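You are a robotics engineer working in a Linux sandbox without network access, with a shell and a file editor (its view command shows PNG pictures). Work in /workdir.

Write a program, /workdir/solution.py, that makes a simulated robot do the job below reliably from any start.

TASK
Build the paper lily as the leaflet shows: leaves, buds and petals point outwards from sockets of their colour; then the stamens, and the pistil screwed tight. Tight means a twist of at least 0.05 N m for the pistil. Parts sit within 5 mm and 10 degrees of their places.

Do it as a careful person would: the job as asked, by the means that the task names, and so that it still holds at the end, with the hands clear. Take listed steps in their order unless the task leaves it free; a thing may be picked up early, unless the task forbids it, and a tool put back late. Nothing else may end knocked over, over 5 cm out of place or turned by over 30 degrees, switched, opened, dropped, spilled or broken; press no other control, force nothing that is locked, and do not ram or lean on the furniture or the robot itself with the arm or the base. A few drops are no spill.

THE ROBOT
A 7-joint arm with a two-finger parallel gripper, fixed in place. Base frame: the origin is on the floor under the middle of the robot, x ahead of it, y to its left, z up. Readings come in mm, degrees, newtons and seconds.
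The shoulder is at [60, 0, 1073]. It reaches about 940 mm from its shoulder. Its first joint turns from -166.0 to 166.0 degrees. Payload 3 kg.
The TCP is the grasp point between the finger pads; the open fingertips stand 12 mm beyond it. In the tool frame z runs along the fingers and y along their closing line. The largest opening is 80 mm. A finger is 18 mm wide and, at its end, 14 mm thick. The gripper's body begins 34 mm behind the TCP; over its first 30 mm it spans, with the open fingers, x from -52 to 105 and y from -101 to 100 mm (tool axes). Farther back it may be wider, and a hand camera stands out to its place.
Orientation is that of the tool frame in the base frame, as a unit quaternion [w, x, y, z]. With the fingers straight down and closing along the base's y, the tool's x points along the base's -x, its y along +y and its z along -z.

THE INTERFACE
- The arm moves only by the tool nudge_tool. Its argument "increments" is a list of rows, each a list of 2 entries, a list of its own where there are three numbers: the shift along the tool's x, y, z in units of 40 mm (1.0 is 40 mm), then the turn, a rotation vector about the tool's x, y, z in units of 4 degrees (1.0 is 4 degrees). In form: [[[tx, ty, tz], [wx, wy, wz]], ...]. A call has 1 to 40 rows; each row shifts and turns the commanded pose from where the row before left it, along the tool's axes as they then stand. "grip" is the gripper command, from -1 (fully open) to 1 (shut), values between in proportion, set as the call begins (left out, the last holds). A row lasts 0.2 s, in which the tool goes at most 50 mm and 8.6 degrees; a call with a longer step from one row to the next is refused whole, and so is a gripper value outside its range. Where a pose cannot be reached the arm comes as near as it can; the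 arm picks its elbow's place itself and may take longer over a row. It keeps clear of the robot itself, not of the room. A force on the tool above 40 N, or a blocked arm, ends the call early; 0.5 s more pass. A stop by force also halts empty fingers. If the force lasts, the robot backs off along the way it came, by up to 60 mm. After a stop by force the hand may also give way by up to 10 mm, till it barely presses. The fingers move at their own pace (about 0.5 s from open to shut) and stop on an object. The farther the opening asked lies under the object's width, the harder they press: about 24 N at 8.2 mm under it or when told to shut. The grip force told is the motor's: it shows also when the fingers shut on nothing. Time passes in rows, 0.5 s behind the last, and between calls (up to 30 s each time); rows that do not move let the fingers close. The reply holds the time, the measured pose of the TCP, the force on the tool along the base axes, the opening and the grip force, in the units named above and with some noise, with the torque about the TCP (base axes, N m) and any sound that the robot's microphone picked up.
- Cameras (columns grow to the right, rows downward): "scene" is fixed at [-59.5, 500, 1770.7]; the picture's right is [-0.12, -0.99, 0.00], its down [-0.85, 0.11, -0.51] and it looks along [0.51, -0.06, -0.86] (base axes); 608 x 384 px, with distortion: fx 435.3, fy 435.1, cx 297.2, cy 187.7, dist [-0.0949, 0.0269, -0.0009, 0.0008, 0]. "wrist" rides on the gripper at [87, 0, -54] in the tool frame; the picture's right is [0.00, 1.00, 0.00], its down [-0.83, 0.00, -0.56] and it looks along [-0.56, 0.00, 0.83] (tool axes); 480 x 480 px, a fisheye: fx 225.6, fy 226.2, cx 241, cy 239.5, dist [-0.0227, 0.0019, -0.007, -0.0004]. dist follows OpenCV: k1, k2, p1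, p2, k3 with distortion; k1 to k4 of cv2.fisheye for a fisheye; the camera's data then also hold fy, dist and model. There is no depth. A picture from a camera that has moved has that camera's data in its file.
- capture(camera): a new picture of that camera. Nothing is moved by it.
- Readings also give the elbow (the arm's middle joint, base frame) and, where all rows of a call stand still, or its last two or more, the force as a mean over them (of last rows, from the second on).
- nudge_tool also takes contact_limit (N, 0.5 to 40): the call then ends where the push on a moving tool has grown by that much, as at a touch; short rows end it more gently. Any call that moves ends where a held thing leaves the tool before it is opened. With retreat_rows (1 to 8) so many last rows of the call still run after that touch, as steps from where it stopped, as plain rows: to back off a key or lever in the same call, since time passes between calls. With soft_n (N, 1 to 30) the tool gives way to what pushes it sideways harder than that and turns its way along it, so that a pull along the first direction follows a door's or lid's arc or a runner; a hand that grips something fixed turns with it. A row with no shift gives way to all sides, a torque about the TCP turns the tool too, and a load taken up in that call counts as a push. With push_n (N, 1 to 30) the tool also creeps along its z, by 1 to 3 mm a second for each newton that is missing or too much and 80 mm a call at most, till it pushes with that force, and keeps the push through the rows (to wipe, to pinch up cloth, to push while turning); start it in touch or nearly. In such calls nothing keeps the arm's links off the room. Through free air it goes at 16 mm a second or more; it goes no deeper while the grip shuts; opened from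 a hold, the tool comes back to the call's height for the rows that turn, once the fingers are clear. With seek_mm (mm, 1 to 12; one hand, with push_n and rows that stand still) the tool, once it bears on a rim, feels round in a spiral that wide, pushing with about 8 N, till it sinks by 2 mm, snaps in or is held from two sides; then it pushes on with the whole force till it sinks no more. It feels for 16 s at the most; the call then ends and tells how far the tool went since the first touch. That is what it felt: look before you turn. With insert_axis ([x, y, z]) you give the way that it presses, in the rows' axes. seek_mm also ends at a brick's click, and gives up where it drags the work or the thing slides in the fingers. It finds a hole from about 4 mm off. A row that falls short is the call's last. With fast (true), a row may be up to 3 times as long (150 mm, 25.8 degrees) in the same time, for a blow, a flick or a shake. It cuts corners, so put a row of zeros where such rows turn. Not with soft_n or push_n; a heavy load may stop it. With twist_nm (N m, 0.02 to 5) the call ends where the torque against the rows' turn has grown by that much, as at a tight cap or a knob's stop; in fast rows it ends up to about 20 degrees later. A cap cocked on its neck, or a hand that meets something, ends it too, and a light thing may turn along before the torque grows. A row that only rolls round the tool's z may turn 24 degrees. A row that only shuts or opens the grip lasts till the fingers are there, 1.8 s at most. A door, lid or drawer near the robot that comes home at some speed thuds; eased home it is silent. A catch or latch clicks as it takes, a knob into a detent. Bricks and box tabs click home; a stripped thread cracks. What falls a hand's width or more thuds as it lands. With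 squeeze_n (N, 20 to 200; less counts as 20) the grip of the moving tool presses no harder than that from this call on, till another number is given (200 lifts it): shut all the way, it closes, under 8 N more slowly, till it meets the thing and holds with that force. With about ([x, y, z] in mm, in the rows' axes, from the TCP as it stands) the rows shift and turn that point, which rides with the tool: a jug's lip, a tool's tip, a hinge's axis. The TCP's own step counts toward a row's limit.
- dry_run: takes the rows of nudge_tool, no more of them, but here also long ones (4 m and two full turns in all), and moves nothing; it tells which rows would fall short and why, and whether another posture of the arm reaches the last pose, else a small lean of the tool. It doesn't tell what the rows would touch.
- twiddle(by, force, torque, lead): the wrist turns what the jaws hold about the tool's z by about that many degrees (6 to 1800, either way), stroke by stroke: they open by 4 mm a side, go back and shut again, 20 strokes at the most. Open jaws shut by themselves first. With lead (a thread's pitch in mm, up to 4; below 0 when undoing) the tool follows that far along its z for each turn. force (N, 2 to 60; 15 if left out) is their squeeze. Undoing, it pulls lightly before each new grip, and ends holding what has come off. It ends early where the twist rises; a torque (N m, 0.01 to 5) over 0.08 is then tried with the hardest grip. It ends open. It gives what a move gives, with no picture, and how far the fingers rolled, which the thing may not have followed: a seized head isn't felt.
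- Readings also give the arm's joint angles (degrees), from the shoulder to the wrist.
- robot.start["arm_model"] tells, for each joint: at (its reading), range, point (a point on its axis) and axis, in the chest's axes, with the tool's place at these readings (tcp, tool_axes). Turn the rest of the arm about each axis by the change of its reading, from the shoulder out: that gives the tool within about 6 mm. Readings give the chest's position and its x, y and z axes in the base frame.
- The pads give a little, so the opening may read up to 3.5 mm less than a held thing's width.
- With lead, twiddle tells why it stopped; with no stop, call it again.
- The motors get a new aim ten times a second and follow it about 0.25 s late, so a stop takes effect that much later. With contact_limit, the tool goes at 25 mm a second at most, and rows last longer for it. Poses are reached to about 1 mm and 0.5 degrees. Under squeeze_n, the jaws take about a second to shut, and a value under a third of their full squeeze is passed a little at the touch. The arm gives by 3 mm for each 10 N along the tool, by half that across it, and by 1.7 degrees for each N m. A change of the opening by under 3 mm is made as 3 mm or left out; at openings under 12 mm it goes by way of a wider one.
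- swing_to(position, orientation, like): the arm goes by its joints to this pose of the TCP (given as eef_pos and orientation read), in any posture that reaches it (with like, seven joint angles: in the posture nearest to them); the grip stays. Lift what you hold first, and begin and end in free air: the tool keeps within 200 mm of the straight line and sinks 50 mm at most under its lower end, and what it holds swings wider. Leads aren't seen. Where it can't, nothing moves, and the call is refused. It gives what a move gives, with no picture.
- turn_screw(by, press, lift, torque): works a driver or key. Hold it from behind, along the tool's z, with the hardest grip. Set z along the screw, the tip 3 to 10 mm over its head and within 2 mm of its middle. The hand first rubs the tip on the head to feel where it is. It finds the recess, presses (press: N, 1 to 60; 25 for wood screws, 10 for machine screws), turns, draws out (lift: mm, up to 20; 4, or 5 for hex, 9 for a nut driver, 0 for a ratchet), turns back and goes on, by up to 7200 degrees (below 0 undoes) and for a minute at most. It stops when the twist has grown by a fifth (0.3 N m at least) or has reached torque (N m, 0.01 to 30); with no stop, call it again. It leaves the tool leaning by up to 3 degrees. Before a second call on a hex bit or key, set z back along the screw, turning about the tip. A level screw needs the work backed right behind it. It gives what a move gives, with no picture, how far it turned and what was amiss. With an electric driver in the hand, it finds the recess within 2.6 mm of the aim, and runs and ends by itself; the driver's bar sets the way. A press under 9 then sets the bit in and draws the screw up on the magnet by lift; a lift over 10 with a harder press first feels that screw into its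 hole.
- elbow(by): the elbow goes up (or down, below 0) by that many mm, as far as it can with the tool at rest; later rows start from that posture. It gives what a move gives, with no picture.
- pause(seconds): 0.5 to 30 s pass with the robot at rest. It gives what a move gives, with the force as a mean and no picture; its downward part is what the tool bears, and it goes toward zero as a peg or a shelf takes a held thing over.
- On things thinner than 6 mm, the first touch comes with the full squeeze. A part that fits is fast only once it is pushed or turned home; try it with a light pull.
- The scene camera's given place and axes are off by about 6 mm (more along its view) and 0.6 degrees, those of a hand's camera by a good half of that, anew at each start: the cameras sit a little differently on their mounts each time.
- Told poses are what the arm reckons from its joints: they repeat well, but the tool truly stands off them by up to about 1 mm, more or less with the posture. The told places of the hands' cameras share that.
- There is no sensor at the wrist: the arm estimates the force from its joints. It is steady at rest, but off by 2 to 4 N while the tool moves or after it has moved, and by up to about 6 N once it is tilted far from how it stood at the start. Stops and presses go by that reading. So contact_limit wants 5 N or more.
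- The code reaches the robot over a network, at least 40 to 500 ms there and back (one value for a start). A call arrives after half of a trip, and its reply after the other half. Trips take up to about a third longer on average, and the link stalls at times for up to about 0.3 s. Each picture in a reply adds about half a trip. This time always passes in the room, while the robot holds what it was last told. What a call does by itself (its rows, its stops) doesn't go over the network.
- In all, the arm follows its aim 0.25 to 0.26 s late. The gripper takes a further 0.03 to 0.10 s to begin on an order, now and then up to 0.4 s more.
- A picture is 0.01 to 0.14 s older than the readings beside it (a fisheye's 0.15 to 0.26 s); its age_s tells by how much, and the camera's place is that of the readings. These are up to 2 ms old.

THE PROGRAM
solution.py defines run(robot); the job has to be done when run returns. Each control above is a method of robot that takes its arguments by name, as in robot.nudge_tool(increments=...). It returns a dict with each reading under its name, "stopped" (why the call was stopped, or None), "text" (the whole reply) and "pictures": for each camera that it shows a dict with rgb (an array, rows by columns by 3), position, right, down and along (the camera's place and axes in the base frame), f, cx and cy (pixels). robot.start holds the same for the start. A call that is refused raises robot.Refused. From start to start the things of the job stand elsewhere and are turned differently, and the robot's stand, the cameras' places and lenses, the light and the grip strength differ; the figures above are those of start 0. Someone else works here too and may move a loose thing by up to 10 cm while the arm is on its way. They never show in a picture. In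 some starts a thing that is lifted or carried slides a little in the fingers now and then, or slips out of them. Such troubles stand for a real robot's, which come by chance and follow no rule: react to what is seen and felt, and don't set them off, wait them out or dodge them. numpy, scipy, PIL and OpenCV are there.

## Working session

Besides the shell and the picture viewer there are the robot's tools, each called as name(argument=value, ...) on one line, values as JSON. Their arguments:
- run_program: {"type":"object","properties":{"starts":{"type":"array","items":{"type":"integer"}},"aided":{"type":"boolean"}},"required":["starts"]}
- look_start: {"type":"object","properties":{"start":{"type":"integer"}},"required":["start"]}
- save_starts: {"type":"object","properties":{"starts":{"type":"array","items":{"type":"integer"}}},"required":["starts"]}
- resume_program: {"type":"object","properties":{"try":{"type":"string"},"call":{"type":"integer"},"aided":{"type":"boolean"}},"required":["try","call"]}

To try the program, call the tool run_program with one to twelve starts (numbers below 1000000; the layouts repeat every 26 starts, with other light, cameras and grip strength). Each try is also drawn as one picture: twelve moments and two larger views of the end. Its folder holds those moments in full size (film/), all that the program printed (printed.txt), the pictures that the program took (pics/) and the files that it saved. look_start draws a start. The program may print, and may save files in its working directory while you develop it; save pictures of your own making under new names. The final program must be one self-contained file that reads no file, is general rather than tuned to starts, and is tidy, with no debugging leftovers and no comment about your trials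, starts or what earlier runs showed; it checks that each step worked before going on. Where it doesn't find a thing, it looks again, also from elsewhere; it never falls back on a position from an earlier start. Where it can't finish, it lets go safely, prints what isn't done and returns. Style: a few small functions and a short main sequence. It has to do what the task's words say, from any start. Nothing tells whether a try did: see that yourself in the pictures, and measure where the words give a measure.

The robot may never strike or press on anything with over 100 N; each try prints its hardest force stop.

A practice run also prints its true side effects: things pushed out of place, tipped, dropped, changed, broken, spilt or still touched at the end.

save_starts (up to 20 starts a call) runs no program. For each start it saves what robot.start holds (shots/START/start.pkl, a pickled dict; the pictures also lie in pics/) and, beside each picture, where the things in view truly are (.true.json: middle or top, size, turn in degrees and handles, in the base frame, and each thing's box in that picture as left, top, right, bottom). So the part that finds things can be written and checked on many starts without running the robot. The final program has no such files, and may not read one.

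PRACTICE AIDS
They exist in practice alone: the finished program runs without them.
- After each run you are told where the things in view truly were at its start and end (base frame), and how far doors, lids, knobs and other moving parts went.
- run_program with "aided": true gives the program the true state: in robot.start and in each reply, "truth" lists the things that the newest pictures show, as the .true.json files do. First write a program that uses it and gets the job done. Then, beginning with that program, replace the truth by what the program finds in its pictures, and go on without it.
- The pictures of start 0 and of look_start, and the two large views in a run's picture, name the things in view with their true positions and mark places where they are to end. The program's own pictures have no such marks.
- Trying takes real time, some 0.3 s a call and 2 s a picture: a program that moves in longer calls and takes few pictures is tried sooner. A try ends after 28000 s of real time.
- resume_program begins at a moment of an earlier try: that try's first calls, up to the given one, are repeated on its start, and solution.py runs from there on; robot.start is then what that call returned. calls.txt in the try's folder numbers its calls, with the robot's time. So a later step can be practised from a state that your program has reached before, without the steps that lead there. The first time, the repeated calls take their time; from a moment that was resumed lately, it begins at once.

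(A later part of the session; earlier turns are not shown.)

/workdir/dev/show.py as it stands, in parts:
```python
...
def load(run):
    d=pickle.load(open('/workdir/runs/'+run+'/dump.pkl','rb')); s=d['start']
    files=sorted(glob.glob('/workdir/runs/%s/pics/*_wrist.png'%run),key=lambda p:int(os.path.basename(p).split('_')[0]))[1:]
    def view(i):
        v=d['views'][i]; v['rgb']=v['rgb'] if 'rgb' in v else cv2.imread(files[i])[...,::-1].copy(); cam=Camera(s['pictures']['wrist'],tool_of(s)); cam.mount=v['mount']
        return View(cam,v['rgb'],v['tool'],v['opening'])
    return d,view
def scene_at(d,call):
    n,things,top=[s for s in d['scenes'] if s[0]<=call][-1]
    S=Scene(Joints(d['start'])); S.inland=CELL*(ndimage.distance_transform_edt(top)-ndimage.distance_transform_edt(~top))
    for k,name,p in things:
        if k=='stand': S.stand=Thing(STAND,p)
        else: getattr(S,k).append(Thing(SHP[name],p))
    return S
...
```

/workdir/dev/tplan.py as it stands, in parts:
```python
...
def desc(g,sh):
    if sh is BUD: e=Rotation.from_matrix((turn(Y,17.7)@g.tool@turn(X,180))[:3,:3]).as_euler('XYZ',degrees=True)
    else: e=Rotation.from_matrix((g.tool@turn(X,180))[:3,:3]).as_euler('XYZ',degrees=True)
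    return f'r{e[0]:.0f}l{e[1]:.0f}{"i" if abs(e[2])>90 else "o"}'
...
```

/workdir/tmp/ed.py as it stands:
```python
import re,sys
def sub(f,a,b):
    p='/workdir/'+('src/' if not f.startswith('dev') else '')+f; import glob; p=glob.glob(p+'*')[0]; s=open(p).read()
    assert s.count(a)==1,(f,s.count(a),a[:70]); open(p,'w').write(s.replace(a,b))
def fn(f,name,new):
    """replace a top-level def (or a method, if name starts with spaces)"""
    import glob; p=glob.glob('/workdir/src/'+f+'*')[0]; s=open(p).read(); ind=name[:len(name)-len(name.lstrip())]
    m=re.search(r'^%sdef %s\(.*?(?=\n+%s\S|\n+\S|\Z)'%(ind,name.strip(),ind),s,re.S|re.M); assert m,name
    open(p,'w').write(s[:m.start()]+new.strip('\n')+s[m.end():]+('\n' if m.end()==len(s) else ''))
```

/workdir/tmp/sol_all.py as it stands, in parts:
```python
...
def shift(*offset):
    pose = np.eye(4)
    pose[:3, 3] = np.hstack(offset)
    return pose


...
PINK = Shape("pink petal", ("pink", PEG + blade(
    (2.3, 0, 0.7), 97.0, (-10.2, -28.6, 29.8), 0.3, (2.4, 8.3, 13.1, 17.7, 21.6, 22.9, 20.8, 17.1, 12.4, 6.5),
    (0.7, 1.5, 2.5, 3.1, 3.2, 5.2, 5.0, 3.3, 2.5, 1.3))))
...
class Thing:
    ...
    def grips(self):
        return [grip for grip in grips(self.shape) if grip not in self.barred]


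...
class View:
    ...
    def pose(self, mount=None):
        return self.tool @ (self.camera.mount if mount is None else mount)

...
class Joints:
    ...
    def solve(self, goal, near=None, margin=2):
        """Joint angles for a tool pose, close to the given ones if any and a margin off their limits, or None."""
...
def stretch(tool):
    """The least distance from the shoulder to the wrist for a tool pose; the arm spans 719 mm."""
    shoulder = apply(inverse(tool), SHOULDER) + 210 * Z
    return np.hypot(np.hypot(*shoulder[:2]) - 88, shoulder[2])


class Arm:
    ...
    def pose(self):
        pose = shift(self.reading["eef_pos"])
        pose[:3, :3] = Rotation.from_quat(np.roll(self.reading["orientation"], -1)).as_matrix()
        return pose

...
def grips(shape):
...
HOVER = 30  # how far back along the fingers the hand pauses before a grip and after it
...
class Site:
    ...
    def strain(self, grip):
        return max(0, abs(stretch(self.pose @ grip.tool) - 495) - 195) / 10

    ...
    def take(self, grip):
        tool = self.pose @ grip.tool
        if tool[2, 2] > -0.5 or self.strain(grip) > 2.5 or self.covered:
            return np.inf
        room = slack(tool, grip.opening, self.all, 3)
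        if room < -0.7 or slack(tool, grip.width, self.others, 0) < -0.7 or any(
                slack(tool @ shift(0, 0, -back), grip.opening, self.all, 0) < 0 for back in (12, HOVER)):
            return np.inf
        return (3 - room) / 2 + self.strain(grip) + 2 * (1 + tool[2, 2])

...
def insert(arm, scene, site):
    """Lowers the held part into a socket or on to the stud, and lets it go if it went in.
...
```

run_program(starts=[122,123,124,125,126,127])

```text
start 122: the program ran to its end; ended at 2096 s after 1271 calls; force stops 0; side effects: none; picture: runs/054_start122/film.png
truly, at the start (base frame, mm): flower stand middle [546.0, 421.0, 809.0], turned -151.0 degrees; paper leaf middle [98.0, 629.0, 749.0], turned 11.0 degrees; paper leaf middle [198.0, 545.0, 767.0], turned 47.0 degrees; paper leaf middle [456.0, 567.0, 745.0], turned -13.0 degrees; paper bud middle [447.0, 292.0, 747.0], turned -111.0 degrees; paper bud middle [774.0, -38.0, 747.0], turned 75.0 degrees; pink petal middle [304.0, 729.0, 745.0], turned 49.0 degrees; pink petal middle [261.0, 455.0, 749.0], turned 154.0 degrees; pink petal middle [198.0, 373.0, 745.0], turned -31.0 degrees; red petal middle [665.0, 302.0, 751.0], turned -82.0 degrees; red petal middle [490.0, 198.0, 746.0], turned 33.0 degrees; red petal middle [835.0, 300.0, 746.0], turned -129.0 degrees; stamen ring middle [570.0, 14.0, 766.0], turned 115.0 degrees; pistil middle [594.0, 120.0, 783.0], turned -135.0 degrees; peg board middle [636.0, 142.0, 750.0], turned -45.0 degrees
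truly, at the end (base frame, mm): flower stand middle [531.0, 407.0, 809.0], turned -151.0 degrees; paper leaf middle [580.0, 319.0, 780.0], turned -61.0 degrees; paper leaf middle [582.0, 493.0, 780.0], turned 59.0 degrees; paper leaf middle [430.0, 408.0, 780.0], turned 179.0 degrees; paper bud middle [619.0, 405.0, 786.0], turned -1.0 degrees; paper bud middle [485.0, 331.0, 786.0], turned -121.0 degrees; pink petal middle [563.0, 348.0, 852.0], turned -61.0 degrees; pink petal middle [464.0, 408.0, 852.0], turned 179.0 degrees; pink petal middle [565.0, 465.0, 852.0], turned 59.0 degrees; red petal middle [593.0, 406.0, 865.0], turned -1.0 degrees; red petal middle [500.0, 462.0, 865.0], turned 119.0 degrees; red petal middle [498.0, 353.0, 865.0], turned -121.0 degrees; stamen ring middle [531.0, 407.0, 879.0], turned 59.0 degrees; pistil middle [531.0, 407.0, 902.0], turned 7.0 degrees; leaflet middle [698.0, 568.0, 873.0], turned -43.0 degrees; peg board middle [217.0, 565.0, 750.0], turned -43.0 degrees
mounted 13 calls 1271 cpu 191 MB 316 troubles 4

start 123: the program ran to its end; ended at 2297 s after 1280 calls; force stops 0; side effects: none; picture: runs/054_start123/film.png
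truly, at the start (base frame, mm): flower stand middle [520.0, 525.0, 809.0], turned 45.0 degrees; paper leaf middle [118.0, 702.0, 754.0], turned -11.0 degrees; paper leaf middle [62.0, 509.0, 745.0], turned -50.0 degrees; paper leaf middle [444.0, 601.0, 745.0], turned 51.0 degrees; paper bud middle [752.0, 407.0, 747.0], turned -144.0 degrees; paper bud middle [461.0, 149.0, 750.0], turned -118.0 degrees; pink petal middle [206.0, 848.0, 745.0], turned 152.0 degrees; pink petal middle [371.0, 725.0, 745.0], turned 174.0 degrees; pink petal middle [370.0, 453.0, 745.0], turned -46.0 degrees; red petal middle [826.0, 106.0, 746.0], turned 63.0 degrees; red petal middle [667.0, 257.0, 773.0], turned 47.0 degrees; red petal middle [789.0, 299.0, 746.0], turned 132.0 degrees; stamen ring middle [467.0, 369.0, 766.0], turned -1.0 degrees; pistil middle [552.0, 153.0, 783.0], turned -133.0 degrees; peg board middle [177.0, 601.0, 750.0], turned -45.0 degrees
truly, at the end (base frame, mm): flower stand middle [519.0, 524.0, 809.0], turned 45.0 degrees; paper leaf middle [493.0, 426.0, 780.0], turned -105.0 degrees; paper leaf middle [616.0, 550.0, 780.0], turned 15.0 degrees; paper leaf middle [447.0, 594.0, 780.0], turned 135.0 degrees; paper bud middle [433.0, 500.0, 786.0], turned -165.0 degrees; paper bud middle [541.0, 609.0, 786.0], turned 75.0 degrees; pink petal middle [583.0, 541.0, 852.0], turned 15.0 degrees; pink petal middle [471.0, 571.0, 852.0], turned 135.0 degrees; pink petal middle [502.0, 459.0, 852.0], turned -105.0 degrees; red petal middle [458.0, 507.0, 865.0], turned -165.0 degrees; red petal middle [563.0, 480.0, 865.0], turned -45.0 degrees; red petal middle [534.0, 584.0, 865.0], turned 75.0 degrees; stamen ring middle [518.0, 524.0, 879.0],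 turned 43.0 degrees; pistil middle [519.0, 524.0, 902.0], turned -46.0 degrees; leaflet middle [646.0, 711.0, 873.0], turned -44.0 degrees; peg board middle [177.0, 601.0, 750.0], turned -45.0 degrees
mounted 13 calls 1280 cpu 124 MB 316 troubles 0

start 124: the program ran to its end; ended at 1843 s after 1219 calls; force stops 0; side effects: none; picture: runs/054_start124/film.png
truly, at the start (base frame, mm): flower stand middle [618.0, 360.0, 809.0], turned -126.0 degrees; paper leaf middle [242.0, 564.0, 745.0], turned -125.0 degrees; paper leaf middle [348.0, 548.0, 749.0], turned 37.0 degrees; paper leaf middle [395.0, 321.0, 745.0], turned -20.0 degrees; paper bud middle [726.0, -42.0, 751.0], turned -158.0 degrees; paper bud middle [649.0, 196.0, 747.0], turned 36.0 degrees; pink petal middle [481.0, 675.0, 767.0], turned 50.0 degrees; pink petal middle [539.0, 627.0, 767.0], turned 50.0 degrees; pink petal middle [525.0, 244.0, 745.0], turned 120.0 degrees; red petal middle [805.0, 176.0, 751.0], turned -68.0 degrees; red petal middle [593.0, 137.0, 751.0], turned 66.0 degrees; red petal middle [921.0, -107.0, 746.0], turned -161.0 degrees; stamen ring middle [822.0, 299.0, 766.0], turned 21.0 degrees; pistil middle [735.0, 50.0, 783.0], turned -135.0 degrees; peg board middle [468.0, 541.0, 750.0], turned -40.0 degrees
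truly, at the end (base frame, mm): flower stand middle [617.0, 359.0, 809.0], turned -126.0 degrees; paper leaf middle [525.0, 318.0, 780.0], turned -156.0 degrees; paper leaf middle [698.0, 300.0, 780.0], turned -36.0 degrees; paper leaf middle [627.0, 459.0, 780.0], turned 84.0 degrees; paper bud middle [698.0, 395.0, 786.0], turned 24.0 degrees; paper bud middle [608.0, 271.0, 786.0], turned -96.0 degrees; pink petal middle [624.0, 425.0, 852.0], turned 84.0 degrees; pink petal middle [555.0, 331.0, 852.0], turned -156.0 degrees; pink petal middle [671.0, 319.0, 852.0], turned -36.0 degrees; red petal middle [674.0, 384.0, 865.0], turned 24.0 degrees; red petal middle [566.0, 395.0, 865.0], turned 144.0 degrees; red petal middle [611.0, 296.0, 865.0], turned -96.0 degrees; stamen ring middle [617.0, 359.0, 879.0], turned 111.0 degrees; pistil middle [617.0, 359.0, 902.0], turned 0.0 degrees; leaflet middle [878.0, 523.0, 873.0], turned -48.0 degrees; peg board middle [468.0, 541.0, 750.0], turned -40.0 degrees
mounted 13 calls 1219 cpu 138 MB 319 troubles 2

start 125: the program ran to its end; ended at 1577 s after 1096 calls; force stops 0; side effects: none; picture: runs/054_start125/film.png
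truly, at the start (base frame, mm): flower stand middle [602.0, 445.0, 809.0], turned -110.0 degrees; paper leaf middle [143.0, 694.0, 745.0], turned 56.0 degrees; paper leaf middle [270.0, 471.0, 749.0], turned -8.0 degrees; paper leaf middle [408.0, 317.0, 745.0], turned -89.0 degrees; paper bud middle [679.0, 52.0, 773.0], turned 44.0 degrees; paper bud middle [904.0, -5.0, 747.0], turned 156.0 degrees; pink petal middle [291.0, 729.0, 745.0], turned -22.0 degrees; pink petal middle [478.0, 525.0, 745.0], turned 46.0 degrees; pink petal middle [450.0, 699.0, 745.0], turned -153.0 degrees; red petal middle [638.0, 232.0, 751.0], turned -2.0 degrees; red petal middle [501.0, 192.0, 746.0], turned 122.0 degrees; red petal middle [741.0, -26.0, 751.0], turned 150.0 degrees; stamen ring middle [869.0, 285.0, 766.0], turned -92.0 degrees; pistil middle [640.0, 84.0, 783.0], turned -136.0 degrees; peg board middle [283.0, 566.0, 750.0], turned -45.0 degrees
truly, at the end (base frame, mm): flower stand middle [602.0, 445.0, 809.0], turned -110.0 degrees; paper leaf middle [524.0, 381.0, 780.0], turned -140.0 degrees; paper leaf middle [696.0, 410.0, 780.0], turned -20.0 degrees; paper leaf middle [585.0, 545.0, 780.0], turned 100.0 degrees; paper bud middle [616.0, 358.0, 786.0], turned -80.0 degrees; paper bud middle [670.0, 502.0, 786.0], turned 40.0 degrees; pink petal middle [550.0, 403.0, 852.0], turned -140.0 degrees; pink petal middle [665.0, 422.0, 852.0], turned -20.0 degrees; pink petal middle [590.0, 512.0, 852.0], turned 100.0 degrees; red petal middle [543.0, 467.0, 865.0], turned 160.0 degrees; red petal middle [612.0, 384.0, 865.0], turned -80.0 degrees; red petal middle [650.0, 485.0, 865.0], turned 40.0 degrees; stamen ring middle [602.0, 445.0, 879.0],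 turned 56.0 degrees; pistil middle [602.0, 445.0, 902.0], turned -129.0 degrees; peg board middle [283.0, 566.0, 750.0], turned -45.0 degrees; leaflet middle [871.0, 541.0, 873.0], turned -45.0 degrees
mounted 13 calls 1096 cpu 122 MB 323 troubles 2

start 126: the program ran to its end; ended at 1880 s after 1278 calls; force stops 0; side effects: none; picture: runs/054_start126/film.png
truly, at the start (base frame, mm): flower stand middle [575.0, 392.0, 809.0], turned -41.0 degrees; paper leaf middle [287.0, 401.0, 745.0], turned -132.0 degrees; paper leaf middle [278.0, 743.0, 745.0], turned -121.0 degrees; paper leaf middle [509.0, 548.0, 745.0], turned 141.0 degrees; paper bud middle [665.0, -31.0, 750.0], turned -70.0 degrees; paper bud middle [792.0, -34.0, 747.0], turned 106.0 degrees; pink petal middle [415.0, 749.0, 745.0], turned 14.0 degrees; pink petal middle [93.0, 775.0, 745.0], turned -137.0 degrees; pink petal middle [343.0, 323.0, 745.0], turned -116.0 degrees; red petal middle [897.0, 194.0, 746.0], turned -57.0 degrees; red petal middle [715.0, 176.0, 773.0], turned 39.0 degrees; red petal middle [443.0, 261.0, 746.0], turned 139.0 degrees; stamen ring middle [488.0, 170.0, 766.0], turned -6.0 degrees; pistil middle [585.0, 92.0, 783.0], turned -141.0 degrees; peg board middle [630.0, 108.0, 750.0], turned -51.0 degrees; peg board middle [203.0, 554.0, 750.0], turned -45.0 degrees
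truly, at the end (base frame, mm): flower stand middle [575.0, 392.0, 809.0], turned -41.0 degrees; paper leaf middle [476.0, 410.0, 780.0], turned 169.0 degrees; paper leaf middle [608.0, 297.0, 780.0], turned -71.0 degrees; paper leaf middle [641.0, 468.0, 780.0], turned 49.0 degrees; paper bud middle [546.0, 475.0, 786.0], turned 109.0 degrees; paper bud middle [662.0, 375.0, 786.0], turned -11.0 degrees; pink petal middle [597.0, 328.0, 852.0], turned -71.0 degrees; pink petal middle [619.0, 443.0, 852.0], turned 49.0 degrees; pink petal middle [509.0, 404.0, 852.0], turned 169.0 degrees; red petal middle [534.0, 345.0, 865.0], turned -131.0 degrees; red petal middle [554.0, 451.0, 865.0], turned 109.0 degrees; red petal middle [637.0, 380.0, 865.0], turned -11.0 degrees; stamen ring middle [575.0, 392.0, 879.0], turned -163.0 degrees; pistil middle [575.0, 392.0, 902.0], turned 72.0 degrees; leaflet middle [697.0, 613.0, 873.0], turned -51.0 degrees; peg board middle [203.0, 553.0, 750.0], turned -45.0 degrees
mounted 13 calls 1278 cpu 165 MB 321 troubles 3

start 127: the program ran to its end; ended at 2240 s after 1169 calls; force stops 0; side effects: none; picture: runs/054_start127/film.png
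truly, at the start (base frame, mm): flower stand middle [549.0, 419.0, 809.0], turned 102.0 degrees; paper leaf middle [413.0, 598.0, 745.0], turned 158.0 degrees; paper leaf middle [209.0, 487.0, 752.0], turned 43.0 degrees; paper leaf middle [378.0, 352.0, 745.0], turned -46.0 degrees; paper bud middle [822.0, 173.0, 750.0], turned -3.0 degrees; paper bud middle [832.0, -34.0, 747.0], turned 68.0 degrees; pink petal middle [273.0, 662.0, 767.0], turned 45.0 degrees; pink petal middle [211.0, 752.0, 745.0], turned 84.0 degrees; pink petal middle [305.0, 294.0, 745.0], turned 113.0 degrees; red petal middle [751.0, 269.0, 751.0], turned -112.0 degrees; red petal middle [470.0, 203.0, 746.0], turned -87.0 degrees; red petal middle [797.0, 109.0, 750.0], turned 126.0 degrees; stamen ring middle [607.0, 78.0, 775.0], turned 158.0 degrees; pistil middle [643.0, 118.0, 783.0], turned -136.0 degrees; peg board middle [247.0, 530.0, 750.0], turned -45.0 degrees
truly, at the end (base frame, mm): flower stand middle [516.0, 496.0, 809.0], turned 102.0 degrees; paper leaf middle [418.0, 475.0, 780.0], turned -168.0 degrees; paper leaf middle [547.0, 592.0, 780.0], turned 72.0 degrees; paper leaf middle [583.0, 421.0, 780.0], turned -48.0 degrees; paper bud middle [457.0, 561.0, 786.0], turned 132.0 degrees; paper bud middle [489.0, 412.0, 786.0], turned -108.0 degrees; pink petal middle [450.0, 482.0, 852.0], turned -168.0 degrees; pink petal middle [561.0, 446.0, 852.0], turned -48.0 degrees; pink petal middle [537.0, 560.0, 852.0], turned 72.0 degrees; red petal middle [497.0, 436.0, 865.0], turned -108.0 degrees; red petal middle [577.0, 509.0, 865.0], turned 12.0 degrees; red petal middle [474.0, 542.0, 865.0], turned 132.0 degrees; stamen ring middle [516.0, 496.0, 879.0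], turned 100.0 degrees; pistil middle [516.0, 496.0, 902.0], turned 79.0 degrees; leaflet middle [782.0, 540.0, 873.0], turned -39.0 degrees; peg board middle [248.0, 530.0, 750.0], turned -45.0 degrees
mounted 13 calls 1169 cpu 132 MB 319 troubles 3
```

```bash
cd /workdir && cp -r src tmp/src_v12; ./tr 054 | cut -c1-600; for r in runs/054*; do echo $r; grep -E 'push op|TROUBLE' $r/log.txt | sed 's/  */ /g' | cut -c1-120; done
```

```text
054_start122 moves 22: c476 bud slipped;c518 bud gone;c773 pink slipped;c813 pink gone;
054_start123 moves 21: 
054_start124 moves 22: c791 red sits badly in fingers;c954 red gone;
054_start125 moves 18: c140 leaf slipped;c808 red slipped;
054_start126 moves 22: c992 red slipped;c1027 fingers missed red;c1065 red gone;
054_start127 moves 25: c648 place is out of reach;c672 place is out of reach;c696 place is out of reach;
runs/054_start122
c476 TROUBLE the bud slipped out of the fingers
c518 TROUBLE the bud is not where it was
c773 TROUBLE the pink petal slipped out of the fingers
c813 TROUBLE the pink petal is not where it was
c1070 push op0 at 29.9 14.8 20.8 dir -35 n18 lean 35 z 27 st705 exp 769.3 314.8 752.3 -129.0 19.2 -44.2 r745
runs/054_start123
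runs/054_start124
c791 TROUBLE the red petal sits badly in the fingers
c896 push op15 at 28.7 15.5 20.6 dir -35 n18 lean 35 z 59 st696 exp 871.4 -60.6 752.4 -159.0 19.1 -43.8 r781
c954 TROUBLE the red petal is not where it was
runs/054_start125
c140 TROUBLE the leaf slipped out of the fingers
c808 TROUBLE the red petal slipped out of the fingers
runs/054_start126
c947 push op14 at 42.4 16.7 27.3 dir -105 n18 lean 35 z 59 st693 exp 781.8 177.7 752.4 -43.3 18.4 -43.4 r780
c992 TROUBLE the red petal slipped out of the fingers
c1027 TROUBLE the fingers missed the red petal
c1065 TROUBLE the red petal is not where it was
runs/054_start127
c293 push op0 at 36.3 -0.9 24.1 dir 101 n5 lean 0 z 24 st694 exp 782.8 212.0 754.1 -6.3 6.4 85.5 r783
c648 TROUBLE the place is out of reach
c672 TROUBLE the place is out of reach
c696 TROUBLE the place is out of reach
c719 push op0 at 49.3 -22.3 24.3 dir 125 n5 lean 19 z 16 st659 exp 182.2 697.7 754.1 80.7 20.1 -0.4 r752
```

run_program(starts=[128,129,137,138,139,140])

```text
start 128: the program ran to its end; ended at 1734 s after 1155 calls; force stops 0; side effects: none; picture: runs/055_start128/film.png
truly, at the start (base frame, mm): flower stand middle [486.0, 434.0, 809.0], turned 92.0 degrees; paper leaf middle [226.0, 429.0, 751.0], turned 114.0 degrees; paper leaf middle [403.0, 305.0, 745.0], turned -28.0 degrees; paper leaf middle [216.0, 669.0, 754.0], turned -130.0 degrees; paper bud middle [715.0, -36.0, 747.0], turned 69.0 degrees; paper bud middle [845.0, 39.0, 747.0], turned 131.0 degrees; pink petal middle [420.0, 602.0, 745.0], turned 40.0 degrees; pink petal middle [280.0, 614.0, 749.0], turned -148.0 degrees; pink petal middle [121.0, 782.0, 745.0], turned -126.0 degrees; red petal middle [662.0, 367.0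, 746.0], turned 86.0 degrees; red petal middle [577.0, 7.0, 746.0], turned -90.0 degrees; red petal middle [869.0, 188.0, 746.0], turned -102.0 degrees; stamen ring middle [501.0, 234.0, 766.0], turned 33.0 degrees; pistil middle [594.0, 120.0, 783.0], turned -135.0 degrees; peg board middle [213.0, 537.0, 750.0], turned -36.0 degrees
truly, at the end (base frame, mm): flower stand middle [486.0, 433.0, 809.0], turned 92.0 degrees; paper leaf middle [386.0, 429.0, 780.0], turned -178.0 degrees; paper leaf middle [540.0, 348.0, 780.0], turned -58.0 degrees; paper leaf middle [534.0, 522.0, 780.0], turned 62.0 degrees; paper bud middle [440.0, 508.0, 786.0], turned 122.0 degrees; paper bud middle [445.0, 355.0, 786.0], turned -118.0 degrees; pink petal middle [419.0, 430.0, 852.0], turned -178.0 degrees; pink petal middle [518.0, 492.0, 852.0], turned 62.0 degrees; pink petal middle [522.0, 376.0, 852.0], turned -58.0 degrees; red petal middle [457.0, 378.0, 865.0], turned -118.0 degrees; red petal middle [453.0, 486.0, 865.0], turned 122.0 degrees; red petal middle [549.0, 435.0, 865.0], turned 2.0 degrees; stamen ring middle [486.0, 433.0, 879.0], turned -30.0 degrees; pistil middle [486.0, 433.0, 902.0], turned 138.0 degrees; leaflet middle [746.0, 568.0, 873.0], turned -54.0 degrees; peg board middle [213.0, 536.0, 750.0], turned -36.0 degrees
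mounted 13 calls 1155 cpu 139 MB 320 troubles 0

start 129: the program ran to its end; ended at 1697 s after 970 calls; force stops 0; side effects: none; picture: runs/055_start129/film.png
truly, at the start (base frame, mm): flower stand middle [670.0, 405.0, 809.0], turned -36.0 degrees; paper leaf middle [476.0, 435.0, 745.0], turned 7.0 degrees; paper leaf middle [501.0, 574.0, 745.0], turned -46.0 degrees; paper leaf middle [495.0, 253.0, 745.0], turned -51.0 degrees; paper bud middle [765.0, 310.0, 747.0], turned 69.0 degrees; paper bud middle [813.0, 266.0, 747.0], turned -11.0 degrees; pink petal middle [398.0, 777.0, 745.0], turned 67.0 degrees; pink petal middle [352.0, 627.0, 767.0], turned 47.0 degrees; pink petal middle [328.0, 428.0, 749.0], turned 153.0 degrees; red petal middle [771.0, 160.0, 751.0], turned -97.0 degrees; red petal middle [623.0, 207.0, 746.0], turned -171.0 degrees; red petal middle [851.0, -34.0, 751.0], turned 154.0 degrees; stamen ring middle [384.0, 312.0, 766.0], turned 32.0 degrees; pistil middle [700.0, 47.0, 783.0], turned -139.0 degrees; peg board middle [743.0, 65.0, 750.0], turned -49.0 degrees
truly, at the end (base frame, mm): flower stand middle [635.0, 382.0, 809.0], turned -36.0 degrees; paper leaf middle [676.0, 290.0, 780.0], turned -66.0 degrees; paper leaf middle [694.0, 463.0, 780.0], turned 54.0 degrees; paper leaf middle [535.0, 392.0, 780.0], turned 174.0 degrees; paper bud middle [599.0, 462.0, 786.0], turned 114.0 degrees; paper bud middle [723.0, 373.0, 786.0], turned -6.0 degrees; pink petal middle [662.0, 320.0, 852.0], turned -66.0 degrees; pink petal middle [568.0, 389.0, 852.0], turned 174.0 degrees; pink petal middle [674.0, 436.0, 852.0], turned 54.0 degrees; red petal middle [598.0, 331.0, 865.0],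 turned -126.0 degrees; red petal middle [609.0, 439.0, 865.0], turned 114.0 degrees; red petal middle [698.0, 375.0, 866.0], turned -6.0 degrees; stamen ring middle [635.0, 381.0, 879.0], turned -41.0 degrees; pistil middle [635.0, 382.0, 902.0], turned -106.0 degrees; leaflet middle [723.0, 672.0, 873.0], turned -47.0 degrees; peg board middle [276.0, 546.0, 750.0], turned -43.0 degrees
mounted 13 calls 970 cpu 199 MB 319 troubles 0

start 137: the program ran to its end; ended at 2089 s after 1394 calls; force stops 0; side effects: none; picture: runs/055_start137/film.png
truly, at the start (base frame, mm): flower stand middle [695.0, 352.0, 809.0], turned 135.0 degrees; paper leaf middle [299.0, 787.0, 745.0], turned 45.0 degrees; paper leaf middle [560.0, 402.0, 745.0], turned 8.0 degrees; paper leaf middle [535.0, 644.0, 745.0], turned 32.0 degrees; paper bud middle [806.0, -22.0, 750.0], turned -49.0 degrees; paper bud middle [625.0, 29.0, 747.0], turned -174.0 degrees; pink petal middle [235.0, 440.0, 745.0], turned 139.0 degrees; pink petal middle [407.0, 342.0, 745.0], turned 128.0 degrees; pink petal middle [471.0, 698.0, 745.0], turned 63.0 degrees; red petal middle [572.0, 247.0, 746.0], turned -77.0 degrees; red petal middle [820.0, 184.0, 773.0], turned 45.0 degrees; red petal middle [946.0, 29.0, 746.0], turned 40.0 degrees; stamen ring middle [699.0, -32.0, 766.0], turned -43.0 degrees; pistil middle [700.0, 85.0, 783.0], turned -135.0 degrees; peg board middle [318.0, 530.0, 750.0], turned -45.0 degrees
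truly, at the end (base frame, mm): flower stand middle [676.0, 341.0, 809.0], turned 135.0 degrees; paper leaf middle [651.0, 439.0, 780.0], turned 105.0 degrees; paper leaf middle [605.0, 271.0, 780.0], turned -135.0 degrees; paper leaf middle [774.0, 315.0, 780.0], turned -15.0 degrees; paper bud middle [591.0, 365.0, 786.0], turned 165.0 degrees; paper bud middle [699.0, 256.0, 786.0], turned -75.0 degrees; pink petal middle [741.0, 324.0, 852.0], turned -15.0 degrees; pink petal middle [659.0, 406.0, 852.0], turned 105.0 degrees; pink petal middle [629.0, 294.0, 852.0], turned -135.0 degrees; red petal middle [721.0, 386.0, 865.0], turned 45.0 degrees; red petal middle [616.0, 358.0, 865.0], turned 165.0 degrees; red petal middle [692.0, 281.0, 865.0], turned -75.0 degrees; stamen ring middle [677.0, 341.0, 879.0], turned 118.0 degrees; pistil middle [676.0, 341.0, 902.0], turned 21.0 degrees; leaflet middle [879.0, 494.0, 873.0], turned -53.0 degrees; peg board middle [318.0, 530.0, 750.0], turned -45.0 degrees
mounted 13 calls 1394 cpu 153 MB 317 troubles 2

start 138: the program ran to its end; ended at 3425 s after 1790 calls; force stops 0; side effects: none; picture: runs/055_start138/film.png
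truly, at the start (base frame, mm): flower stand middle [438.0, 368.0, 809.0], turned -45.0 degrees; paper leaf middle [164.0, 403.0, 754.0], turned 98.0 degrees; paper leaf middle [365.0, 271.0, 745.0], turned -67.0 degrees; paper leaf middle [255.0, 555.0, 749.0], turned 144.0 degrees; paper bud middle [792.0, 31.0, 747.0], turned -91.0 degrees; paper bud middle [574.0, -71.0, 749.0], turned 49.0 degrees; pink petal middle [34.0, 663.0, 749.0], turned -15.0 degrees; pink petal middle [330.0, 648.0, 745.0], turned -13.0 degrees; pink petal middle [393.0, 512.0, 745.0], turned -163.0 degrees; red petal middle [752.0, 253.0, 746.0], turned 28.0 degrees; red petal middle [439.0, 80.0, 746.0], turned 93.0 degrees; red petal middle [585.0, 331.0, 746.0], turned -139.0 degrees; stamen ring middle [804.0, 173.0, 766.0], turned -127.0 degrees; pistil middle [559.0, 85.0, 783.0], turned -135.0 degrees; peg board middle [601.0, 106.0, 750.0], turned -45.0 degrees
truly, at the end (base frame, mm): flower stand middle [438.0, 367.0, 809.0], turned -45.0 degrees; paper leaf middle [341.0, 393.0, 780.0], turned 165.0 degrees; paper leaf middle [509.0, 439.0, 780.0], turned 45.0 degrees; paper leaf middle [465.0, 270.0, 780.0], turned -75.0 degrees; paper bud middle [415.0, 453.0, 786.0], turned 105.0 degrees; paper bud middle [524.0, 345.0, 786.0], turned -15.0 degrees; pink petal middle [456.0, 302.0, 852.0], turned -75.0 degrees; pink petal middle [373.0, 384.0, 852.0], turned 165.0 degrees; pink petal middle [485.0, 415.0, 852.0], turned 45.0 degrees; red petal middle [422.0, 428.0, 865.0], turned 105.0 degrees; red petal middle [499.0, 351.0, 865.0], turned -15.0 degrees; red petal middle [394.0, 323.0, 865.0], turned -135.0 degrees; stamen ring middle [438.0, 367.0, 879.0],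 turned -46.0 degrees; pistil middle [438.0, 367.0, 902.0], turned 62.0 degrees; leaflet middle [622.0, 617.0, 873.0], turned -38.0 degrees; peg board middle [137.0, 559.0, 750.0], turned -39.0 degrees
mounted 13 calls 1790 cpu 247 MB 318 troubles 11

start 139: the program ran to its end; ended at 1885 s after 1181 calls; force stops 0; side effects: none; picture: runs/055_start139/film.png
truly, at the start (base frame, mm): flower stand middle [625.0, 477.0, 809.0], turned 125.0 degrees; paper leaf middle [448.0, 355.0, 745.0], turned -99.0 degrees; paper leaf middle [371.0, 302.0, 745.0], turned 132.0 degrees; paper leaf middle [625.0, 287.0, 745.0], turned -68.0 degrees; paper bud middle [597.0, 80.0, 751.0], turned -149.0 degrees; paper bud middle [722.0, 355.0, 747.0], turned 70.0 degrees; pink petal middle [471.0, 777.0, 745.0], turned -95.0 degrees; pink petal middle [397.0, 609.0, 767.0], turned 45.0 degrees; pink petal middle [299.0, 423.0, 749.0], turned 61.0 degrees; red petal middle [819.0, 207.0, 751.0], turned -114.0 degrees; red petal middle [921.0, -18.0, 746.0], turned 91.0 degrees; red petal middle [814.0, -69.0, 746.0], turned -36.0 degrees; stamen ring middle [683.0, -1.0, 766.0], turned 47.0 degrees; pistil middle [700.0, 85.0, 783.0], turned -135.0 degrees; peg board middle [318.0, 530.0, 750.0], turned -45.0 degrees
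truly, at the end (base frame, mm): flower stand middle [609.0, 464.0, 809.0], turned 126.0 degrees; paper leaf middle [528.0, 405.0, 780.0], turned -144.0 degrees; paper leaf middle [598.0, 565.0, 780.0], turned 96.0 degrees; paper leaf middle [701.0, 424.0, 780.0], turned -24.0 degrees; paper bud middle [528.0, 500.0, 786.0], turned 156.0 degrees; paper bud middle [619.0, 377.0, 786.0], turned -84.0 degrees; pink petal middle [555.0, 425.0, 852.0], turned -144.0 degrees; pink petal middle [671.0, 437.0, 852.0], turned -24.0 degrees; pink petal middle [602.0, 531.0, 852.0], turned 96.0 degrees; red petal middle [552.0, 490.0, 865.0], turned 156.0 degrees; red petal middle [660.0, 501.0, 865.0], turned 36.0 degrees; red petal middle [616.0, 402.0, 865.0], turned -84.0 degrees; stamen ring middle [609.0, 465.0, 879.0], turned -153.0 degrees; pistil middle [609.0, 464.0, 902.0], turned -115.0 degrees; peg board middle [318.0, 530.0, 750.0], turned -45.0 degrees; leaflet middle [752.0, 637.0, 873.0], turned -42.0 degrees
mounted 13 calls 1181 cpu 147 MB 314 troubles 1

start 140: the program ran to its end; ended at 2613 s after 1327 calls; force stops 0; side effects: none; picture: runs/055_start140/film.png
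truly, at the start (base frame, mm): flower stand middle [568.0, 431.0, 809.0], turned 70.0 degrees; paper leaf middle [410.0, 529.0, 745.0], turned 45.0 degrees; paper leaf middle [147.0, 750.0, 745.0], turned 179.0 degrees; paper leaf middle [487.0, 320.0, 745.0], turned -41.0 degrees; paper bud middle [635.0, 71.0, 773.0], turned 47.0 degrees; paper bud middle [797.0, -8.0, 747.0], turned 129.0 degrees; pink petal middle [284.0, 368.0, 745.0], turned -34.0 degrees; pink petal middle [374.0, 830.0, 745.0], turned -77.0 degrees; pink petal middle [154.0, 510.0, 751.0], turned 50.0 degrees; red petal middle [471.0, 214.0, 746.0], turned -107.0 degrees; red petal middle [650.0, 255.0, 756.0], turned -131.0 degrees; red petal middle [884.0, 281.0, 746.0], turned -27.0 degrees; stamen ring middle [387.0, 273.0, 766.0], turned -122.0 degrees; pistil middle [594.0, 101.0, 783.0], turned -133.0 degrees; peg board middle [212.0, 566.0, 750.0], turned -45.0 degrees
truly, at the end (base frame, mm): flower stand middle [568.0, 431.0, 809.0], turned 70.0 degrees; paper leaf middle [586.0, 332.0, 780.0], turned -80.0 degrees; paper leaf middle [645.0, 496.0, 780.0], turned 40.0 degrees; paper leaf middle [473.0, 465.0, 780.0], turned 160.0 degrees; paper bud middle [552.0, 518.0, 786.0], turned 100.0 degrees; paper bud middle [500.0, 374.0, 786.0], turned -140.0 degrees; pink petal middle [619.0, 474.0, 852.0], turned 40.0 degrees; pink petal middle [580.0, 365.0, 852.0], turned -80.0 degrees; pink petal middle [505.0, 453.0, 852.0], turned 160.0 degrees; red petal middle [520.0, 390.0, 865.0], turned -140.0 degrees; red petal middle [627.0, 410.0, 865.0], turned -20.0 degrees; red petal middle [557.0, 493.0, 865.0], turned 100.0 degrees; stamen ring middle [568.0, 431.0, 879.0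], turned 57.0 degrees; pistil middle [568.0, 431.0, 902.0], turned 176.0 degrees; leaflet middle [646.0, 681.0, 873.0], turned -38.0 degrees; peg board middle [212.0, 565.0, 750.0], turned -45.0 degrees
mounted 13 calls 1327 cpu 150 MB 319 troubles 2
```

```bash
cd /workdir && ./tr 055 | cut -c1-700; W=170 ./lg 054_start127 615 700 'inspect ->|TROUBLE|carry|push op|let_go|insert|SHORT|swing|lay|take_hold' | head -14; W=150 ./lg 055_start138 0 1790 'inspect ->|TROUBLE|carry|push op' | grep -B2 TROUBLE | grep -v '^--' | head -40
```

```text
055_start128 moves 23: 
055_start129 moves 17: 
055_start137 moves 27: c215 leaf slipped;c819 pink slipped;
055_start138 moves 38: c243 stopped in row 2: held thing left tool; commanded pose is now measured one;c244 leaf slipped;c328 leaf gone;c395 fingers missed leaf;c566 bud gone;c768 bud gone;c1123 pink slipped;c1423 red slipped;c1465 red slipped;c1500 red slipped;c1564 red slipped;
055_start139 moves 22: 
055_start140 moves 23: c638 pink gone;c735 pink gone;
c619 take_hold -> held-plan 0.4 0.0 -0.3 -0.3 -2.6 -0.0
c619 insert stand(497.3 492.9 849.8 -167.8 -0.1 -0.0) gap 5.4
c631 let_go off 0.3 0.1 5.1 0.1 0.1 0.3
c639 inspect -> pink petal 496.5 492.7 849.7 -167.9 3.7 0.2 r624 low 95.6
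c646 inspect -> pink petal 206.7 708.0 754.1 83.5 20.0 -0.3 r767 low 0.0
c646 carry 7.2 r0l0i stand(531.7 481.9 849.8 -47.7 0.1 -0.1) gap 6.8
c648 swing_over 
c648 TROUBLE the place is out of reach
c670 inspect -> pink petal 206.6 708.1 754.1 83.7 20.2 -0.0 r767 low 0.0
c670 carry 7.3 r-0l0o stand(531.4 481.6 849.6 -47.8 0.1 -0.1) gap 6.8
c672 swing_over 
c672 TROUBLE the place is out of reach
c694 inspect -> pink petal 206.6 708.0 754.1 83.5 19.9 -0.2 r767 low 0.0
c694 carry 7.4 r0l0i stand(531.4 481.6 849.4 -47.8 0.1 -0.1) gap 5.6
c233 inspect -> leaf 165.6 351.3 746.1 97.3 -7.8 78.1 r413 low -0.0
c233 carry 28.8 r-75l12i table9(669.6 -99.6 843.9 -166.4 79.0 0.0) gap 0.0
c243 TROUBLE stopped in row 2: the held thing left the tool; the commanded pose is now the measured one
c244 TROUBLE the leaf slipped out of the fingers
c276 inspect -> leaf 159.9 347.3 746.2 96.2 -8.5 78.0 r408 low 0.0
c276 carry 29.5 r-75l6i table8(704.0 -99.2 822.0 157.4 57.0 0.0) gap 0.0
c328 TROUBLE the leaf is not where it was
c385 inspect -> leaf 689.8 -136.4 749.2 78.5 2.8 62.1 r657 low 0.0
c385 carry 23.4 r-60l0i table7(683.4 -103.9 822.0 50.0 57.0 0.0) gap 0.0
c395 TROUBLE the fingers missed the leaf
c510 inspect -> bud 558.5 -109.5 743.1 48.3 -15.5 -109.8 r517 low -3.0
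c510 carry 16.8 r110l30i stand(426.2 355.1 855.8 -134.9 0.1 0.0) gap 0.0
c566 TROUBLE the bud is not where it was
c687 carry 5.7 r0l30i stand(426.2 414.2 776.5 105.0 -0.0 -0.1) gap 5.4
c739 inspect -> bud 425.5 415.1 776.8 104.5 1.0 -0.1 r575 low 22.9
c768 TROUBLE the bud is not where it was
c1112 inspect -> pink petal -9.8 675.0 754.2 -14.6 14.8 -0.1 r664 low 0.0
c1112 carry 3.7 r0l18i stand(443.9 347.2 849.6 -75.0 0.0 0.1) gap 5.6
c1123 TROUBLE the pink petal slipped out of the fingers
c1408 inspect -> red petal 701.8 98.3 764.0 -44.1 2.4 0.0 r675 low 10.0
c1408 carry 0.6 r0l0i stand(433.6 385.0 856.1 105.1 -0.0 -0.1) gap 0.9
c1423 TROUBLE the red petal slipped out of the fingers
c1451 inspect -> red petal 679.8 133.2 763.6 -33.9 29.5 -0.1 r667 low 2.0
c1451 carry 1.2 r0l-6i stand(433.7 384.9 856.2 105.1 -0.0 -0.1) gap 1.8
c1465 TROUBLE the red petal slipped out of the fingers
c1487 inspect -> red petal 655.8 148.0 769.5 35.0 29.9 45.4 r659 low 0.2
c1487 carry 13.8 r-26l0i holde(701.8 98.5 762.7 45.5 0.0 -0.0) gap 0.4
c1500 TROUBLE the red petal slipped out of the fingers
c1537 inspect -> red petal 647.6 230.7 752.3 27.9 20.3 -44.4 r672 low -1.5
c1537 carry 14.2 r26l0o holde(648.3 151.1 762.8 135.4 0.0 0.0) gap 1.4
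c1564 TROUBLE the red petal slipped out of the fingers
```

```bash
cd /workdir && cat > tmp/t1.py <<'EOF'
import sys; sys.path.insert(0,'dev')
from show import *
from tplan import desc
d,view=load('054_start127'); S=scene_at(d,646); p=min(S.loose,key=lambda p:np.linalg.norm(p.pose[:2,3]-(206,708)))
J=S.joints; print(J.low,J.high)
for g in grips(PINK):
    if desc(g,PINK) in ('r0l0i','r-0l0o','r0l6i','r0l-6i') and g.cost<6:
        t=p.pose@g.tool; print(desc(g,PINK),'%.1f'%g.cost,[ (round(stretch(q)),None if (a:=J.solve(q,margin=m)) is None else a.round()) for q,m in ((t,8),(t@shift(0,0,-30),2))])
EOF
./py tmp/t1.py; W=170 ./lg 055_start138 243 330 'inspect ->|TROUBLE|carry|let_go|lay|take_hold|find_again|search' | head -20;  W=170 ./lg 055_start138 510 790 'inspect ->|TROUBLE|carry|let_go|insert|take_hold|search' | head -30
```

```text
[-164.  -99. -164.   28. -164.  -33. -209.] [164.  99. 164. 174. 164. 179. 119.]
r-0l0o 0.0 [(714, array([  79.,   74.,    0.,   41.,   -2.,   84., -184.])), (722, None)]
r0l0i 0.0 [(714, array([79., 74., -0., 42., -2., 84., -4.])), (722, None)]
r0l-6i 0.1 [(690, array([79., 64., -0., 60., -1., 70., -4.])), (695, array([79., 63., -0., 57., -1., 73., -4.]))]
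r0l6i 0.1 [(739, None), (749, None)]
r-0l0o 2.2 [(715, array([  79.,   74.,    0.,   41.,   -2.,   85., -184.])), (722, None)]
r0l0i 2.2 [(715, array([79., 74., -0., 41., -2., 85., -4.])), (722, None)]
r0l6i 3.0 [(739, None), (750, None)]
r0l-6i 3.6 [(691, array([79., 64., -0., 60., -1., 70., -4.])), (695, array([79., 63., -0., 57., -1., 73., -4.]))]
c243 TROUBLE stopped in row 2: the held thing left the tool; the commanded pose is now the measured one
c244 TROUBLE the leaf slipped out of the fingers
c269 f69 find_again leaf v 58 59 q 0.50 (0.50 0.60) d -5.6 -2.0 2.4 -0.4 -1.9 -0.9
c269 f70 search leaf v 58 59 q 0.60 d -13.5 -56.4 -15.0 63.9 57.4 85.2
c276 f72 find_again leaf v 58 59 60 61 q 0.48 (0.48 0.56) d -6.1 -2.4 0.5 1.7 0.4 -1.1
c276 f73 search leaf v 58 59 60 61 q 0.56 d -13.2 -54.8 -13.6 64.7 60.2 84.1
c276 inspect -> leaf 159.9 347.3 746.2 96.2 -8.5 78.0 r408 low 0.0
c276 carry 29.5 r-75l6i table8(704.0 -99.2 822.0 157.4 57.0 0.0) gap 0.0
c290 take_hold -> held-plan -0.7 -0.5 -1.1 -1.3 1.0 0.7
c290 lay table8(704.0 -99.2 822.0 157.4 57.0 0.0)
c301 let_go off 14.4 -0.2 74.3 -0.3 40.0 -0.3
c310 f78 find_again leaf v 65 66 q 0.00 (0.00 0.01) d 0.1 -0.1 0.1 -0.0 0.0 -0.4
c310 f79 search leaf v 65 66 q 0.09 d 8.4 64.0 -14.5 -117.5 87.3 -91.4
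c316 f80 find_again leaf v 65 66 67 68 q 0.00 (0.00 0.01) d 0.4 0.5 0.6 1.3 2.0 -1.1
c316 f81 search leaf v 65 66 67 68 q 0.01 d -4.7 71.8 -19.1 -107.8 71.2 -74.8
c328 f82 search leaf v 72 71 69 70 q 0.92 d 44.9 -30.8 -4.7 -51.3 -157.1 -11.8
c328 TROUBLE the leaf is not where it was
c510 f125 search bud v 111 112 q 0.78 d -22.4 -55.4 -5.1 -119.4 -73.5 -9.3
c510 inspect -> bud 558.5 -109.5 743.1 48.3 -15.5 -109.8 r517 low -3.0
c510 carry 16.8 r110l30i stand(426.2 355.1 855.8 -134.9 0.1 0.0) gap 0.0
c524 take_hold -> held-plan 0.8 0.1 0.1 -0.3 0.2 0.1
c524 insert stand(426.2 355.1 855.8 -134.9 0.1 0.0) gap 0.0
c537 let_go off 0.4 0.2 0.8 -0.0 -0.2 0.1
c545 f135 search bud v 118 119 q 0.20 d 50.4 32.1 -55.9 -56.2 28.0 -161.8
c554 f138 search bud v 118 119 120 121 q 0.16 d 42.7 40.6 -56.5 -65.0 28.2 -142.4
c566 f139 search bud v 122 125 123 124 q 0.63 d 18.1 56.0 32.4 -69.0 132.6 -65.7
c566 f140 search bud v 122 125 123 124 q 0.38 d -25.0 -63.1 49.4 -46.9 37.3 63.3
c566 f141 search bud v 122 123 125 124 q 0.31 d -35.3 46.0 -26.7 93.0 -40.5 38.0
c566 TROUBLE the bud is not where it was
c587 inspect -> bud 430.7 421.5 782.3 -126.5 -6.1 -134.2 r522 low 22.4
c587 carry none
c607 f147 search bud v 132 133 q 0.80 d 16.6 57.7 -4.2 -37.6 83.1 -105.1
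c607 inspect -> bud 417.4 407.3 771.8 -117.6 -20.9 -162.0 r502 low 21.3
c607 carry none
c613 inspect -> pistil 559.6 84.2 748.3 -50.3 0.1 0.5 r506 low 8.2
c625 take_hold -> held-plan -0.7 0.1 -0.3 -0.3 -0.4 -0.5
c642 let_go off -0.0 -0.4 -0.2 -0.2 -0.1 -0.0
c651 inspect -> bud 803.4 70.2 745.2 -91.2 -2.6 82.5 r726 low 0.3
c651 carry 15.5 r-80l15i stand(433.6 384.9 856.0 105.0 -0.0 -0.1) gap 0.0
c664 take_hold -> held-plan -0.1 0.2 -1.4 0.1 0.6 0.2
c664 insert stand(433.6 384.9 856.0 105.0 -0.0 -0.1) gap 0.0
c678 let_go off 0.2 -0.2 1.8 0.4 -0.1 0.2
c687 inspect -> bud 433.7 385.9 856.4 104.8 3.1 -0.3 r558 low 102.4
c687 carry 5.7 r0l30i stand(426.2 414.2 776.5 105.0 -0.0 -0.1) gap 5.4
c702 take_hold -> held-plan -0.7 -0.1 -0.3 0.0 -0.3 0.3
c702 insert stand(426.2 414.2 776.5 105.0 -0.0 -0.1) gap 5.1
c728 let_go off 0.1 0.1 3.8 -0.1 -0.1 0.0
```

```bash
cd /workdir/tmp && cat > e.py <<'EOF'
from ed import *
sub('p4','''        if tool[2, 2] > -0.5 or self.strain(grip) > 2.5 or self.covered:
''','''        if tool[2, 2] > -0.5 or self.strain(grip) > 2.5 or stretch(tool @ shift(0, 0, -HOVER)) > 717 or self.covered:
''')
EOF
python3 e.py; cd ..; ./mk; awk 'length>120{print FILENAME": "FNR}' src/*.py
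```

```text
2135 solution.py
```

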